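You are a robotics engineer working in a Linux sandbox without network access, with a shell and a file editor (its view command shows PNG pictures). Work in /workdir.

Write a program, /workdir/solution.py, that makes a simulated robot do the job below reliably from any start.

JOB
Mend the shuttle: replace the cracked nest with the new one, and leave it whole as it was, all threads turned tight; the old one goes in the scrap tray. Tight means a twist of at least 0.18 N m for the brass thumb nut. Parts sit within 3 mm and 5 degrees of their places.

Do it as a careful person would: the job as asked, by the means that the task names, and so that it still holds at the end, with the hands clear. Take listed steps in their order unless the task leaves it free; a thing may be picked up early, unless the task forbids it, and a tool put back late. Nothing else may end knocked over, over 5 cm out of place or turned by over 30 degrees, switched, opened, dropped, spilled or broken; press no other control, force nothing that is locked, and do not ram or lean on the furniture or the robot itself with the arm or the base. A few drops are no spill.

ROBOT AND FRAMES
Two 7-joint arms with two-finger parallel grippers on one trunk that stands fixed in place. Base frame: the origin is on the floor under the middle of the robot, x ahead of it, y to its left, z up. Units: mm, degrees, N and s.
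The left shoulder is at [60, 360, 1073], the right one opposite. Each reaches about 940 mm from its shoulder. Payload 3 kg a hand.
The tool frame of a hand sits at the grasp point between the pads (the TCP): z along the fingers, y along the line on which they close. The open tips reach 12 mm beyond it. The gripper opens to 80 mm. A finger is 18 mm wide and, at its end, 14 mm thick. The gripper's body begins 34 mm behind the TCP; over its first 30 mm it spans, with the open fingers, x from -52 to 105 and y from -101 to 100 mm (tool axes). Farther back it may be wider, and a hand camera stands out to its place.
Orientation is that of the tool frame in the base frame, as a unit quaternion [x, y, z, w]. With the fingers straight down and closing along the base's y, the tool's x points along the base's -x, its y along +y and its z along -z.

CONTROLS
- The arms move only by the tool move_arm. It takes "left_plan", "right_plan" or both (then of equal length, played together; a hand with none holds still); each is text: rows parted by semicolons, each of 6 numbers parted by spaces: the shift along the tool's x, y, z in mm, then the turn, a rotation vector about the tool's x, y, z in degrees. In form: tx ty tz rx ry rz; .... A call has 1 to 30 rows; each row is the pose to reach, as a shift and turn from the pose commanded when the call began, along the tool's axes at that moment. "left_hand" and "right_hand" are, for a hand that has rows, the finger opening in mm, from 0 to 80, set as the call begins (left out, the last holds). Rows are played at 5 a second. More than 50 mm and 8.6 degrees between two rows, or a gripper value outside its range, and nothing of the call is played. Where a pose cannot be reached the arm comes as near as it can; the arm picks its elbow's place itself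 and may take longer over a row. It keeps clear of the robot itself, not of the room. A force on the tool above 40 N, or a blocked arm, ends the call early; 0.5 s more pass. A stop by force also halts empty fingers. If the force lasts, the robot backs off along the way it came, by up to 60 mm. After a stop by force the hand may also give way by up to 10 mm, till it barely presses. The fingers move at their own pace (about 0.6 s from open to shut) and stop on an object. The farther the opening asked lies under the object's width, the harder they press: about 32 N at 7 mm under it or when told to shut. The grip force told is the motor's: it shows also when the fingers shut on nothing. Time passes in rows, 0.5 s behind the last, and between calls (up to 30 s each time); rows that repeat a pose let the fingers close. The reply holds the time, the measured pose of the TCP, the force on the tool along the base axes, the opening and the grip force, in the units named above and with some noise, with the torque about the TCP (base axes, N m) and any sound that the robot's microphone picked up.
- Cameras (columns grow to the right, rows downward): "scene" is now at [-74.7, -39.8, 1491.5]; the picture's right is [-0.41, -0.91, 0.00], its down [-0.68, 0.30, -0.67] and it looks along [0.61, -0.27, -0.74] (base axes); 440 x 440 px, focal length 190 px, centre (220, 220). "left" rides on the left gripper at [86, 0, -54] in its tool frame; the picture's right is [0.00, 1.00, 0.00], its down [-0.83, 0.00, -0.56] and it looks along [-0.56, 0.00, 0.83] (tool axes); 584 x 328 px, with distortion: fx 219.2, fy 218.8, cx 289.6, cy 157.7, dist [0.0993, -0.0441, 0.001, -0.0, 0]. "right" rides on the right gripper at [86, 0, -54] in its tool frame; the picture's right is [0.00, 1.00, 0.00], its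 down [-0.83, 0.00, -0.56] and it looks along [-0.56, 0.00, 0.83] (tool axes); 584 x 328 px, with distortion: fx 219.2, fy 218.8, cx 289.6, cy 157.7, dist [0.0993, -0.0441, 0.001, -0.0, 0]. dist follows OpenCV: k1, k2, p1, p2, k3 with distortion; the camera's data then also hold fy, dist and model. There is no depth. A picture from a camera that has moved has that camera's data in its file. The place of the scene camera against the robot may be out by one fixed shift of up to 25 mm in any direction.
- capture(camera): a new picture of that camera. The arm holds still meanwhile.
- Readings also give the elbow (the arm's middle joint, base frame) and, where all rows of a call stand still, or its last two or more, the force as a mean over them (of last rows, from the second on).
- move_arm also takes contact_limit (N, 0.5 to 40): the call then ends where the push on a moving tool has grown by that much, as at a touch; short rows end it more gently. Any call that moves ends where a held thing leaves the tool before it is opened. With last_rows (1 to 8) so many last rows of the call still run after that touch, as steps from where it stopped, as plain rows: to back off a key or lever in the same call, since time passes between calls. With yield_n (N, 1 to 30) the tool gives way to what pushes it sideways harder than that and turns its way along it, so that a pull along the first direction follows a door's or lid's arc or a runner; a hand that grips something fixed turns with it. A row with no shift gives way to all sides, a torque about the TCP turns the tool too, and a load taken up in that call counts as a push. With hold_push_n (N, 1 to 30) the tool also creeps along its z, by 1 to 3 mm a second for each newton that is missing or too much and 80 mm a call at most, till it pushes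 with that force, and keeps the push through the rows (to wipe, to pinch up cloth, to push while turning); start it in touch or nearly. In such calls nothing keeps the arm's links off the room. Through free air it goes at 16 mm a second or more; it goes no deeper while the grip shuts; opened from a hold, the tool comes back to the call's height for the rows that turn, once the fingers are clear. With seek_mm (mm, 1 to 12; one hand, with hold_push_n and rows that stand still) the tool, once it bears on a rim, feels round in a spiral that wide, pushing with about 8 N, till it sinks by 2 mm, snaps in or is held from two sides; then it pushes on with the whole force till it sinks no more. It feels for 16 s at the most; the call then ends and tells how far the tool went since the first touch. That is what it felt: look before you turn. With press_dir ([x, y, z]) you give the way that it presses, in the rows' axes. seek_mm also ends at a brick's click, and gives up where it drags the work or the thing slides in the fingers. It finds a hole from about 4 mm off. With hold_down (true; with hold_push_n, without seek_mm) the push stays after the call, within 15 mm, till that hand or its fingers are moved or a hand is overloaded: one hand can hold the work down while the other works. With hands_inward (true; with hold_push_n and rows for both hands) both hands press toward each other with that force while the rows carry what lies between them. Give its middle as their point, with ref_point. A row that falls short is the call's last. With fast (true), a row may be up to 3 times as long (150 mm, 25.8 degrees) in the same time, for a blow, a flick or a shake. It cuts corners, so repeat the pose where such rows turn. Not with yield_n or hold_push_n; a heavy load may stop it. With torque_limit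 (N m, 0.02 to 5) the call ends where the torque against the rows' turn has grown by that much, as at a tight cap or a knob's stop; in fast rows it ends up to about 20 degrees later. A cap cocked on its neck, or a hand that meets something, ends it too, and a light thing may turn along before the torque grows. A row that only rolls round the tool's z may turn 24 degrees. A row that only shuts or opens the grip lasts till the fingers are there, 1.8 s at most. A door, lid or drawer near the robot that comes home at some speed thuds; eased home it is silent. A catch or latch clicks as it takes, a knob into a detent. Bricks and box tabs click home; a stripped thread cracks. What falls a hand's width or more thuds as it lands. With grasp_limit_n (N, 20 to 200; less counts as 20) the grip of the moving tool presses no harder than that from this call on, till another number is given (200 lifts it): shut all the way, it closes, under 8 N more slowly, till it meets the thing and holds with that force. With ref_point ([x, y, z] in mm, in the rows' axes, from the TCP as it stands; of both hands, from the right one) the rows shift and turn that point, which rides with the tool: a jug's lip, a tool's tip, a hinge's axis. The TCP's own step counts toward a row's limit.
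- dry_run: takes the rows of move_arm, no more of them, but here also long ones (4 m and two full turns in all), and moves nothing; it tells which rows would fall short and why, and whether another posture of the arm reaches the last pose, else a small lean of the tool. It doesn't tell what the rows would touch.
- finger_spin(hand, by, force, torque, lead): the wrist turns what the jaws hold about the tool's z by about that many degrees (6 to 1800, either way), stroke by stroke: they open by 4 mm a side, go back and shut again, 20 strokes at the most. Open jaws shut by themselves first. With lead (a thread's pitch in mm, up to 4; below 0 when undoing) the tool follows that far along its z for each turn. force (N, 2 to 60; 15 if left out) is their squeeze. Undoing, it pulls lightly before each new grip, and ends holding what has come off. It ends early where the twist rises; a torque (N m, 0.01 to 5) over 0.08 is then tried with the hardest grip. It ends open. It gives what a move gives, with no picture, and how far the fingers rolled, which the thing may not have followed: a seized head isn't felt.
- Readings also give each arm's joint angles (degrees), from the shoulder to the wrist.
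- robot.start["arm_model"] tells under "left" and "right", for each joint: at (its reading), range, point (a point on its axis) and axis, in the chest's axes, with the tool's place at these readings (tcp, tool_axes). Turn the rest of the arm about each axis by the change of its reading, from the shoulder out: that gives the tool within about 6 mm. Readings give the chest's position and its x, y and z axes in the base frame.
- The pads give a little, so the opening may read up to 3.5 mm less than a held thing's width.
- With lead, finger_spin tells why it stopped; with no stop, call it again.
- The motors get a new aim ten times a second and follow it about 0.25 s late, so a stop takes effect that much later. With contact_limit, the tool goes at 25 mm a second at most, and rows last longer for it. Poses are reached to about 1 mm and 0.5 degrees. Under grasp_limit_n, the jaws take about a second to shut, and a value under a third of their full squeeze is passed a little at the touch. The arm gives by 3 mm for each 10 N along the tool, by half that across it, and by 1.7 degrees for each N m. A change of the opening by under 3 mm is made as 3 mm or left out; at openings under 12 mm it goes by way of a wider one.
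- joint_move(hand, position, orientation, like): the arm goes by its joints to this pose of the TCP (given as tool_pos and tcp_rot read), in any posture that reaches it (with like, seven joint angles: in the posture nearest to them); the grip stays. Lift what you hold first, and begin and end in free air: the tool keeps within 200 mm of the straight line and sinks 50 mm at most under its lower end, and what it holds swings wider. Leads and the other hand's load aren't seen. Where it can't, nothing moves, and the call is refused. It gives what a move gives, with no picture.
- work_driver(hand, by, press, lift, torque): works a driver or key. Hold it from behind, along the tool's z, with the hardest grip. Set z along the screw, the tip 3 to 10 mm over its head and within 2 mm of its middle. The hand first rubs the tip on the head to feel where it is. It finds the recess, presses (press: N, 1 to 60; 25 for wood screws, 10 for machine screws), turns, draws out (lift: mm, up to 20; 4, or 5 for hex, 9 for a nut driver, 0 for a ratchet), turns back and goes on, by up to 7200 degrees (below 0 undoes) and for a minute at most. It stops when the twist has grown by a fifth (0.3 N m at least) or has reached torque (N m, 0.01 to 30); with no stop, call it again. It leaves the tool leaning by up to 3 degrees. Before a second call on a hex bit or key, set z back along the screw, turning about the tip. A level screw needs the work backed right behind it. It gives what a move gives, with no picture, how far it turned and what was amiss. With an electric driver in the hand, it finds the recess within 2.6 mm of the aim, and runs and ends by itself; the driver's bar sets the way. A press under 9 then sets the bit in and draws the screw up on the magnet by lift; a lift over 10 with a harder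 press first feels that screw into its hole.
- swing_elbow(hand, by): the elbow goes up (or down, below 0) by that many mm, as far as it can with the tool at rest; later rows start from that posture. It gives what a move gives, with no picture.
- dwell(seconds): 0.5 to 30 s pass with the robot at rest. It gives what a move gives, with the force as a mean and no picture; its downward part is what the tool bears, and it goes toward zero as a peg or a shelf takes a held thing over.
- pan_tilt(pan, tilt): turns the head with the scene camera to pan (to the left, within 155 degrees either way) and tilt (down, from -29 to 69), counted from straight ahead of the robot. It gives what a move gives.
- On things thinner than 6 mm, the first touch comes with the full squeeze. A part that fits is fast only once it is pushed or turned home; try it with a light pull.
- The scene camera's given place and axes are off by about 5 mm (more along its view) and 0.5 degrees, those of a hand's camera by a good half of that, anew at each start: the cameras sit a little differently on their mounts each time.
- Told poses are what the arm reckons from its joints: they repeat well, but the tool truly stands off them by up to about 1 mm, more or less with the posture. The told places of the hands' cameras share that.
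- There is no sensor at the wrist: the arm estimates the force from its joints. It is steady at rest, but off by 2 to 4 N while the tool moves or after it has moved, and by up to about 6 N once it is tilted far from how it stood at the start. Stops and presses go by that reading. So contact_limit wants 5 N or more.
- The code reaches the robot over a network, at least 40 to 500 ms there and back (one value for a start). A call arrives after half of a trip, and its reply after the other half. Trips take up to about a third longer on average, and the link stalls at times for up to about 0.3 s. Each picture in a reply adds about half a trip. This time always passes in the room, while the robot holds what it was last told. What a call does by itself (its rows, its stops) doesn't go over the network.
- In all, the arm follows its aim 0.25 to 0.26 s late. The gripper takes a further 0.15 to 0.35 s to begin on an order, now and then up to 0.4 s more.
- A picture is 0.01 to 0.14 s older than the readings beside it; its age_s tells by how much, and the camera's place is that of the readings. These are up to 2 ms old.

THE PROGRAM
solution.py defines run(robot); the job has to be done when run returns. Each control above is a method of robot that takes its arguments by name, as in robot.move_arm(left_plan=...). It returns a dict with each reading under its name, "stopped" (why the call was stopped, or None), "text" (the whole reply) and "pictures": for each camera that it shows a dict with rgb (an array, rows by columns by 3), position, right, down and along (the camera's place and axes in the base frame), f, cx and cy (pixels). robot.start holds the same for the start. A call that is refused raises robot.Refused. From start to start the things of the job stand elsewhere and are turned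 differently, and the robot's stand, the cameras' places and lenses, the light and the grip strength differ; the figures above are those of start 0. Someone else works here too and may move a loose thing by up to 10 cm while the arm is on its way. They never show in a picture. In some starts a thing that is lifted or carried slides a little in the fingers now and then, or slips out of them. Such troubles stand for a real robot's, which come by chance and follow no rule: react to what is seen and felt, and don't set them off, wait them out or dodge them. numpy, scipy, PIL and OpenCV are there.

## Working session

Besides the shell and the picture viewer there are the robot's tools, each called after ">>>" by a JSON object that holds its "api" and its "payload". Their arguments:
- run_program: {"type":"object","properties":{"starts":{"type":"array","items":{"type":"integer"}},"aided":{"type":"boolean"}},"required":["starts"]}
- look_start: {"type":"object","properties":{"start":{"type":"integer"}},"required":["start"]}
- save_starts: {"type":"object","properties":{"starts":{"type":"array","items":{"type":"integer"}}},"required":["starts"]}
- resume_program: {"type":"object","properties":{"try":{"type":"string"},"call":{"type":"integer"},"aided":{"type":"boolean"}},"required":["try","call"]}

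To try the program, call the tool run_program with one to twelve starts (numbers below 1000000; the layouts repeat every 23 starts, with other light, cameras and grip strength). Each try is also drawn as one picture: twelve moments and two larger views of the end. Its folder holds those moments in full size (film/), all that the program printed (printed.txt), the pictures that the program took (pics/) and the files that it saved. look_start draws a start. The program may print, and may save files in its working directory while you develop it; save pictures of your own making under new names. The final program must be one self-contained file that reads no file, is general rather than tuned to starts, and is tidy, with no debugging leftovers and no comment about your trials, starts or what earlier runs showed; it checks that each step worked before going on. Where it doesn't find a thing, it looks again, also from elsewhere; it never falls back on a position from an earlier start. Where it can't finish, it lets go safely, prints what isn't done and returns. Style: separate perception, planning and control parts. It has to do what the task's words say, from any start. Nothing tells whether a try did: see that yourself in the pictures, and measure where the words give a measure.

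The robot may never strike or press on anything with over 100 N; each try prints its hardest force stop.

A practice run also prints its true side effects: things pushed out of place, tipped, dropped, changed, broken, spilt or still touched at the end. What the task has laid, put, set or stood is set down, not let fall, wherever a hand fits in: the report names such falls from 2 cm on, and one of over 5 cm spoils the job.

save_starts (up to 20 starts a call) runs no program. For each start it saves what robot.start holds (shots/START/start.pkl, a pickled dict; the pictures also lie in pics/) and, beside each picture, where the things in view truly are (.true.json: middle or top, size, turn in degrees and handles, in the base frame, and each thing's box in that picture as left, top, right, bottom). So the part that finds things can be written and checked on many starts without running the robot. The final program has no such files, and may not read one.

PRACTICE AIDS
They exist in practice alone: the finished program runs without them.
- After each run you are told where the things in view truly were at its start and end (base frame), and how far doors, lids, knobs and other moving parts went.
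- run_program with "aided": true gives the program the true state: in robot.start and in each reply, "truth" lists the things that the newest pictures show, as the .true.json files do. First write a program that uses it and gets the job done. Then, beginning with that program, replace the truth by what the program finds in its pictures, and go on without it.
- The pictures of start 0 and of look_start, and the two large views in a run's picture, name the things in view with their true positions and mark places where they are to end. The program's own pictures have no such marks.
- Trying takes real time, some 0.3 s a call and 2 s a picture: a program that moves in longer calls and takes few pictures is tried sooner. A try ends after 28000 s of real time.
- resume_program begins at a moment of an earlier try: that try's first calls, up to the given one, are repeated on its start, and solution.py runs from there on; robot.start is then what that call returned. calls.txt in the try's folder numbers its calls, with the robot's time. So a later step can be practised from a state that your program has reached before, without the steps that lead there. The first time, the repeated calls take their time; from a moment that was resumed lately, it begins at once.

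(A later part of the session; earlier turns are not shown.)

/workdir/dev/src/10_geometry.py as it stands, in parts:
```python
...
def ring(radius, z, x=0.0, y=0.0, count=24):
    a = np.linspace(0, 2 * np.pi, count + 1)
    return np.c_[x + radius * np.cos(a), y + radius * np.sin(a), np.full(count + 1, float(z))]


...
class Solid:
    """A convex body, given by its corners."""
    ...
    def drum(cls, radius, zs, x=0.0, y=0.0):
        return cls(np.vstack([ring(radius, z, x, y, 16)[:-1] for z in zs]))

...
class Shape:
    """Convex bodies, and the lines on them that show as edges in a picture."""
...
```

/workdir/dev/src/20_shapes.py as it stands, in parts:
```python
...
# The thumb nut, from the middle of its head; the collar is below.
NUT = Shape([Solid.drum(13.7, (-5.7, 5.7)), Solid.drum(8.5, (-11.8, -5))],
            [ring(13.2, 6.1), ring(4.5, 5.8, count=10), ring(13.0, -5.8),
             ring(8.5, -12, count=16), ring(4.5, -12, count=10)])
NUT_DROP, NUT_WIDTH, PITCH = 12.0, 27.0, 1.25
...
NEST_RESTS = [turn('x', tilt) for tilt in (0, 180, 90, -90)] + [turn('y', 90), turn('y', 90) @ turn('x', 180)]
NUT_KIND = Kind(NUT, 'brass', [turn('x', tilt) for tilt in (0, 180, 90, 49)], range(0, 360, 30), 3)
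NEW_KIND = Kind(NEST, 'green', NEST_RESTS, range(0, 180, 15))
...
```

View /workdir/tmp/m0.png

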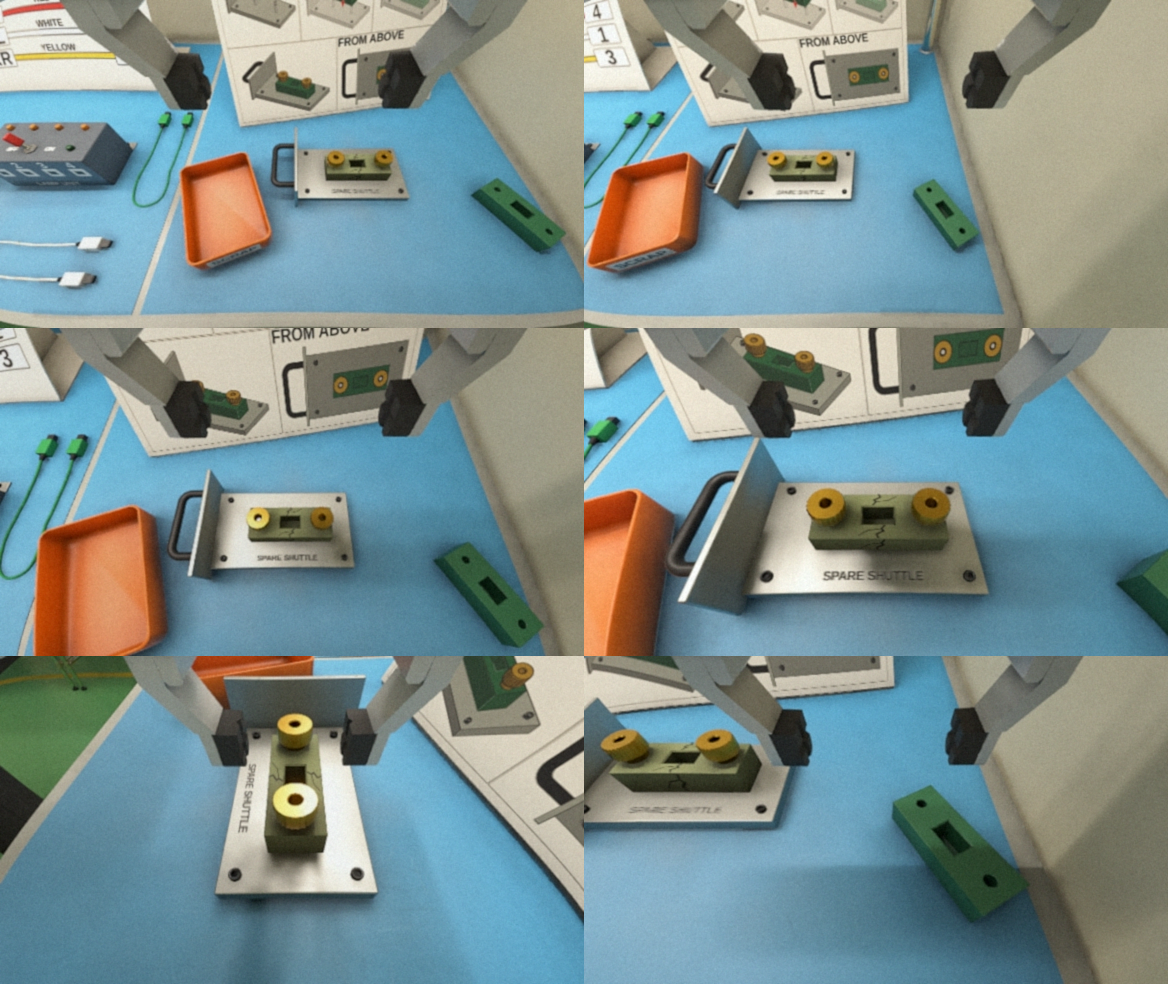

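```bash
cd /workdir; cat tmp/t2.py tmp/t5.py; python - <<'E'
import re
p='dev/src/20_shapes.py'; s=open(p).read()
s=s.replace('''NUT = Shape([Solid.drum(13.7, (-5.7, 5.7)), Solid.drum(8.5, (-11.8, -5))],
            [ring(13.2, 6.1), ring(4.5, 5.8, count=10), ring(13.0, -5.8),
             ring(8.5, -12, count=16), ring(4.5, -12, count=10)])''','''NUT = Shape([Solid.drum(13.5, (-5.6, 5.8)), Solid.drum(9.1, (-11.7, -5))],
            [ring(13.2, 6.1), ring(4.0, 5.7), ring(13.1, -5.7), ring(9.1, -11.7), ring(3.9, -11.7)])''')
s=s.replace("(0, 180, 90, 49)","(0, 180, 90, 54)")
open(p,'w').write(s)
E
python tmp/t8.py
```

```text
exec(open('dev/load.py').read())
LL=logs(); D,F,P=pickle.load(open('tmp/dims4.pkl','rb'))
SEATED=[Thing(NEST,NEST_SEAT)]+[Thing(NUT,s) for s in NUT_SEATS]
out={}
for s,L in LL.items():
    t0=time.time(); cam=Camera(); V=views(L,cam,['s1','s2']); seat_camera(V,cam); t1=time.time()
    e0=cam.error.copy()
    pose=find_shuttle(V,SEATED); t2=time.time()
    c=np.array(truth(L,'cracked nest')['centre'])-[0,0,24]
    if pose is None: print(s,'NONE'); continue
    d1=np.r_[pose[:3,3]-c,heading(pose[:,0])]; sh1=fit_shuttle(V,pose,SEATED)[1]
    V+=views(L,cam,['s3','sh0','sh60'])
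    pose,sh=fit_shuttle_and_camera(V,pose,SEATED,cam); t3=time.time()
    print(s,'cam',e0[:3]-P[s][:3],'first',d1,round(sh1,2),'final',np.r_[pose[:3,3]-c,heading(pose[:,0])],round(sh,2),cam.error-P[s][:6],'t %.1f %.1f %.1f'%(t1-t0,t2-t1,t3-t2))
    out[s]=(cam.error,cam.cast,pose)
pickle.dump(out,open('tmp/shuttles.pkl','wb'))
exec(open('dev/load.py').read())
LL=logs(); S=pickle.load(open('tmp/shuttles.pkl','rb'))
SEATED=[Thing(NEST,NEST_SEAT)]+[Thing(NUT,s) for s in NUT_SEATS]
ims=[]; R={}
for s,L in LL.items():
    cam=Camera(); cam.error,cam.cast,pose=S[s]; V=views(L,cam,['s1','s2','s3','sh0','sh60'])
    base=[Thing(SHUTTLE,pose)]+[t.moved(pose) for t in SEATED]
    tr={}
    for name,tn,k,dy in (('tray','scrap tray',TRAY_KIND,90),('new','new nest',NEW_KIND,0)):
        t=truth(L,tn); tr[name]=Thing(k.shape,shift(*t['centre'][:2],720)@turn('z',t['yaw']+dy)@k.rests[0])
    t0=time.time(); r0=Room(V,base,pose[:3,3]); r=Room(V,base+list(tr.values()),pose[:3,3]); 
    c=truth(L,'cracked nest')['centre']
    print(s,'wall',r.wall,'gap at true wall',[round(float(r.wall_gap(np.array([x,c[1]-296,0]))),1) for x in (100,600,900)],[r0.bears(t) for t in tr.values()],'%.1fs'%(time.time()-t0), truth(L,'leaflet'))
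    im=cv2.applyColorMap((np.sqrt(r.heights.clip(0,300)/300)*255).astype(np.uint8),cv2.COLORMAP_JET); im=cv2.resize(im,None,fx=3,fy=3,interpolation=cv2.INTER_NEAREST)
    for th in base+list(tr.values()):
        for so in th.shape.solids:
            p=((carry(th.pose,so.corners)-r.origin)[:,1::-1]/6*3+1).astype(np.int32); cv2.polylines(im,[cv2.convexHull(p)],True,(255,255,255))
    im=np.ascontiguousarray(im[::-1,::-1]); cv2.putText(im,str(s),(5,20),0,.7,(255,255,255),2); ims.append(im)
    del r.grid,r0.grid; R[s]=(r0.__dict__,r.__dict__,{n:t.pose for n,t in tr.items()})
pickle.dump(R,open('tmp/rooms.pkl','wb'))
mont(ims,'tmp/m0.png',cols=4,scale=1,rot=False)
[70] False g 0.90 [ 658.9  -279.68  731.63] tilt 0 (660, -280) 0.3s | 0.91 0.63 0.60 0.63 
[115] False g 0.94 [ 658.44 -279.72  732.06] tilt 0 (660, -280) 0.4s | 0.95 0.52 0.60 0.64 
[135] False g 0.91 [ 659.62 -199.66  731.58] tilt 0 (660, -200) 0.4s | 0.91 0.63 0.59 0.63 
[138] False g 0.93 [ 658.72 -279.71  731.83] tilt 0 (660, -280) 0.7s | 0.94 0.61 0.69 0.69 
[138] False g 0.94 [ 659.32 -199.83  731.6 ] tilt 0 (660, -200) 0.6s | 0.93 0.72 0.66 0.73 
[183] False g 0.93 [ 658.85 -279.56  731.59] tilt 0 (659, -280) 0.3s | 0.93 0.63 0.60 0.60 
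[189] False g 0.87 [ 685.98 -324.78  726.11] tilt 180 (686, -325) 0.5s | 0.74 0.90 0.73 0.69 
[191] False g 0.89 [ 685.74 -324.57  725.82] tilt 180 (686, -325) 0.5s | 0.72 0.93 0.66 0.70 
[189, 191] False g 0.86 [ 685.56 -324.64  726.24] tilt 180 (686, -325) 1.0s | [189, 191] True g 0.72 [ 680.57 -324.55  733.03] tilt 46 (686, -325) 1.0s | 0.73 0.91 0.69 0.68 
[135, 138] False g 0.92 [ 659.47 -199.8   731.73] tilt 0 (660, -200) 1.3s | [135, 138] True g 0.91 [ 659.5  -199.92  731.74] tilt 2 (660, -200) 2.3s | 0.92 0.58 0.59 0.63 
7 49 g 0.90 [ 0.82 -0.05  2.64] [-0.  0. -1.] tcp z 776.9
7 56 g 0.89 [ 0.74 -0.07  1.53] [-0.  0. -1.] tcp z 789.4
7 61 g 0.57 [-1.45 -0.02  1.64] [-0.24  0.   -0.97] tcp z 785.5
7 63 g 0.58 [-1.04 -0.09  1.22] [-0.23  0.   -0.97] tcp z 742.7
7 115 g 0.92 [ 0.1  -0.05  2.77] [ 0.01  0.   -1.  ] tcp z 777.3
7 122 g 0.90 [ 0.49 -0.07  3.36] [ 0.02  0.   -1.  ] tcp z 790.1
7 126 g 0.90 [-0.07 -0.01  3.81] [ 0.02  0.   -1.  ] tcp z 785.2
7 128 g 0.90 [ 0.27 -0.02  3.65] [ 0.01  0.   -1.  ] tcp z 742.2
9 187 g 0.85 [-1.03  0.01  2.77] [ 0.02  0.   -1.  ] tcp z 734.5
9 196 g 0.92 [ 0.46 -0.08  7.23] [-0.  0.  1.] tcp z 789.9
9 199 g 0.95 [ 0.53 -0.09  7.29] [ 0. -0.  1.] tcp z 791.2
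9 205 g 0.93 [ 0.81 -0.09  6.3 ] [ 0.01 -0.    1.  ] tcp z 769.2
143 g 0.86 [-0.04 -0.1   3.5 ] [ 0.01  0.   -1.  ] [1.   0.   0.01] tcp [ 769.46 -244.26  747.55]
145 g 0.88 [-0.16 -0.07  3.56] [ 0.01  0.   -1.  ] [1.   0.   0.01] tcp [ 769.38 -245.16  790.35]
149 g 0.93 [ 0.23 -0.03  3.66] [ 0.  0. -1.] [1. 0. 0.] tcp [715.15   0.33 815.3 ]
151 g 0.53 [ 5.63 -0.01  4.38] [ 0.07  0.   -1.  ] [1.   0.   0.07] tcp [715.6    0.05 750.78]
164 g 0.88 [-1.31 -0.08  4.29] [ 0.  0. -1.] [ 1.   -0.01  0.  ] tcp [ 640.93 -404.11  736.04]
166 g 0.90 [-1.26 -0.03  4.27] [ 0. -0. -1.] [ 1.   -0.01  0.  ] tcp [ 641.43 -403.76  789.98]
168 g 0.87 [-1.4  -0.02  4.26] [ 0. -0. -1.] [ 1.   -0.01  0.  ] tcp [ 769.63 -244.35  794.89]
170 g 0.87 [-1.39  0.01  4.31] [ 0.  0. -1.] [ 1.   -0.01  0.  ] tcp [ 768.95 -244.46  786.57]
0.9048634372324742
```

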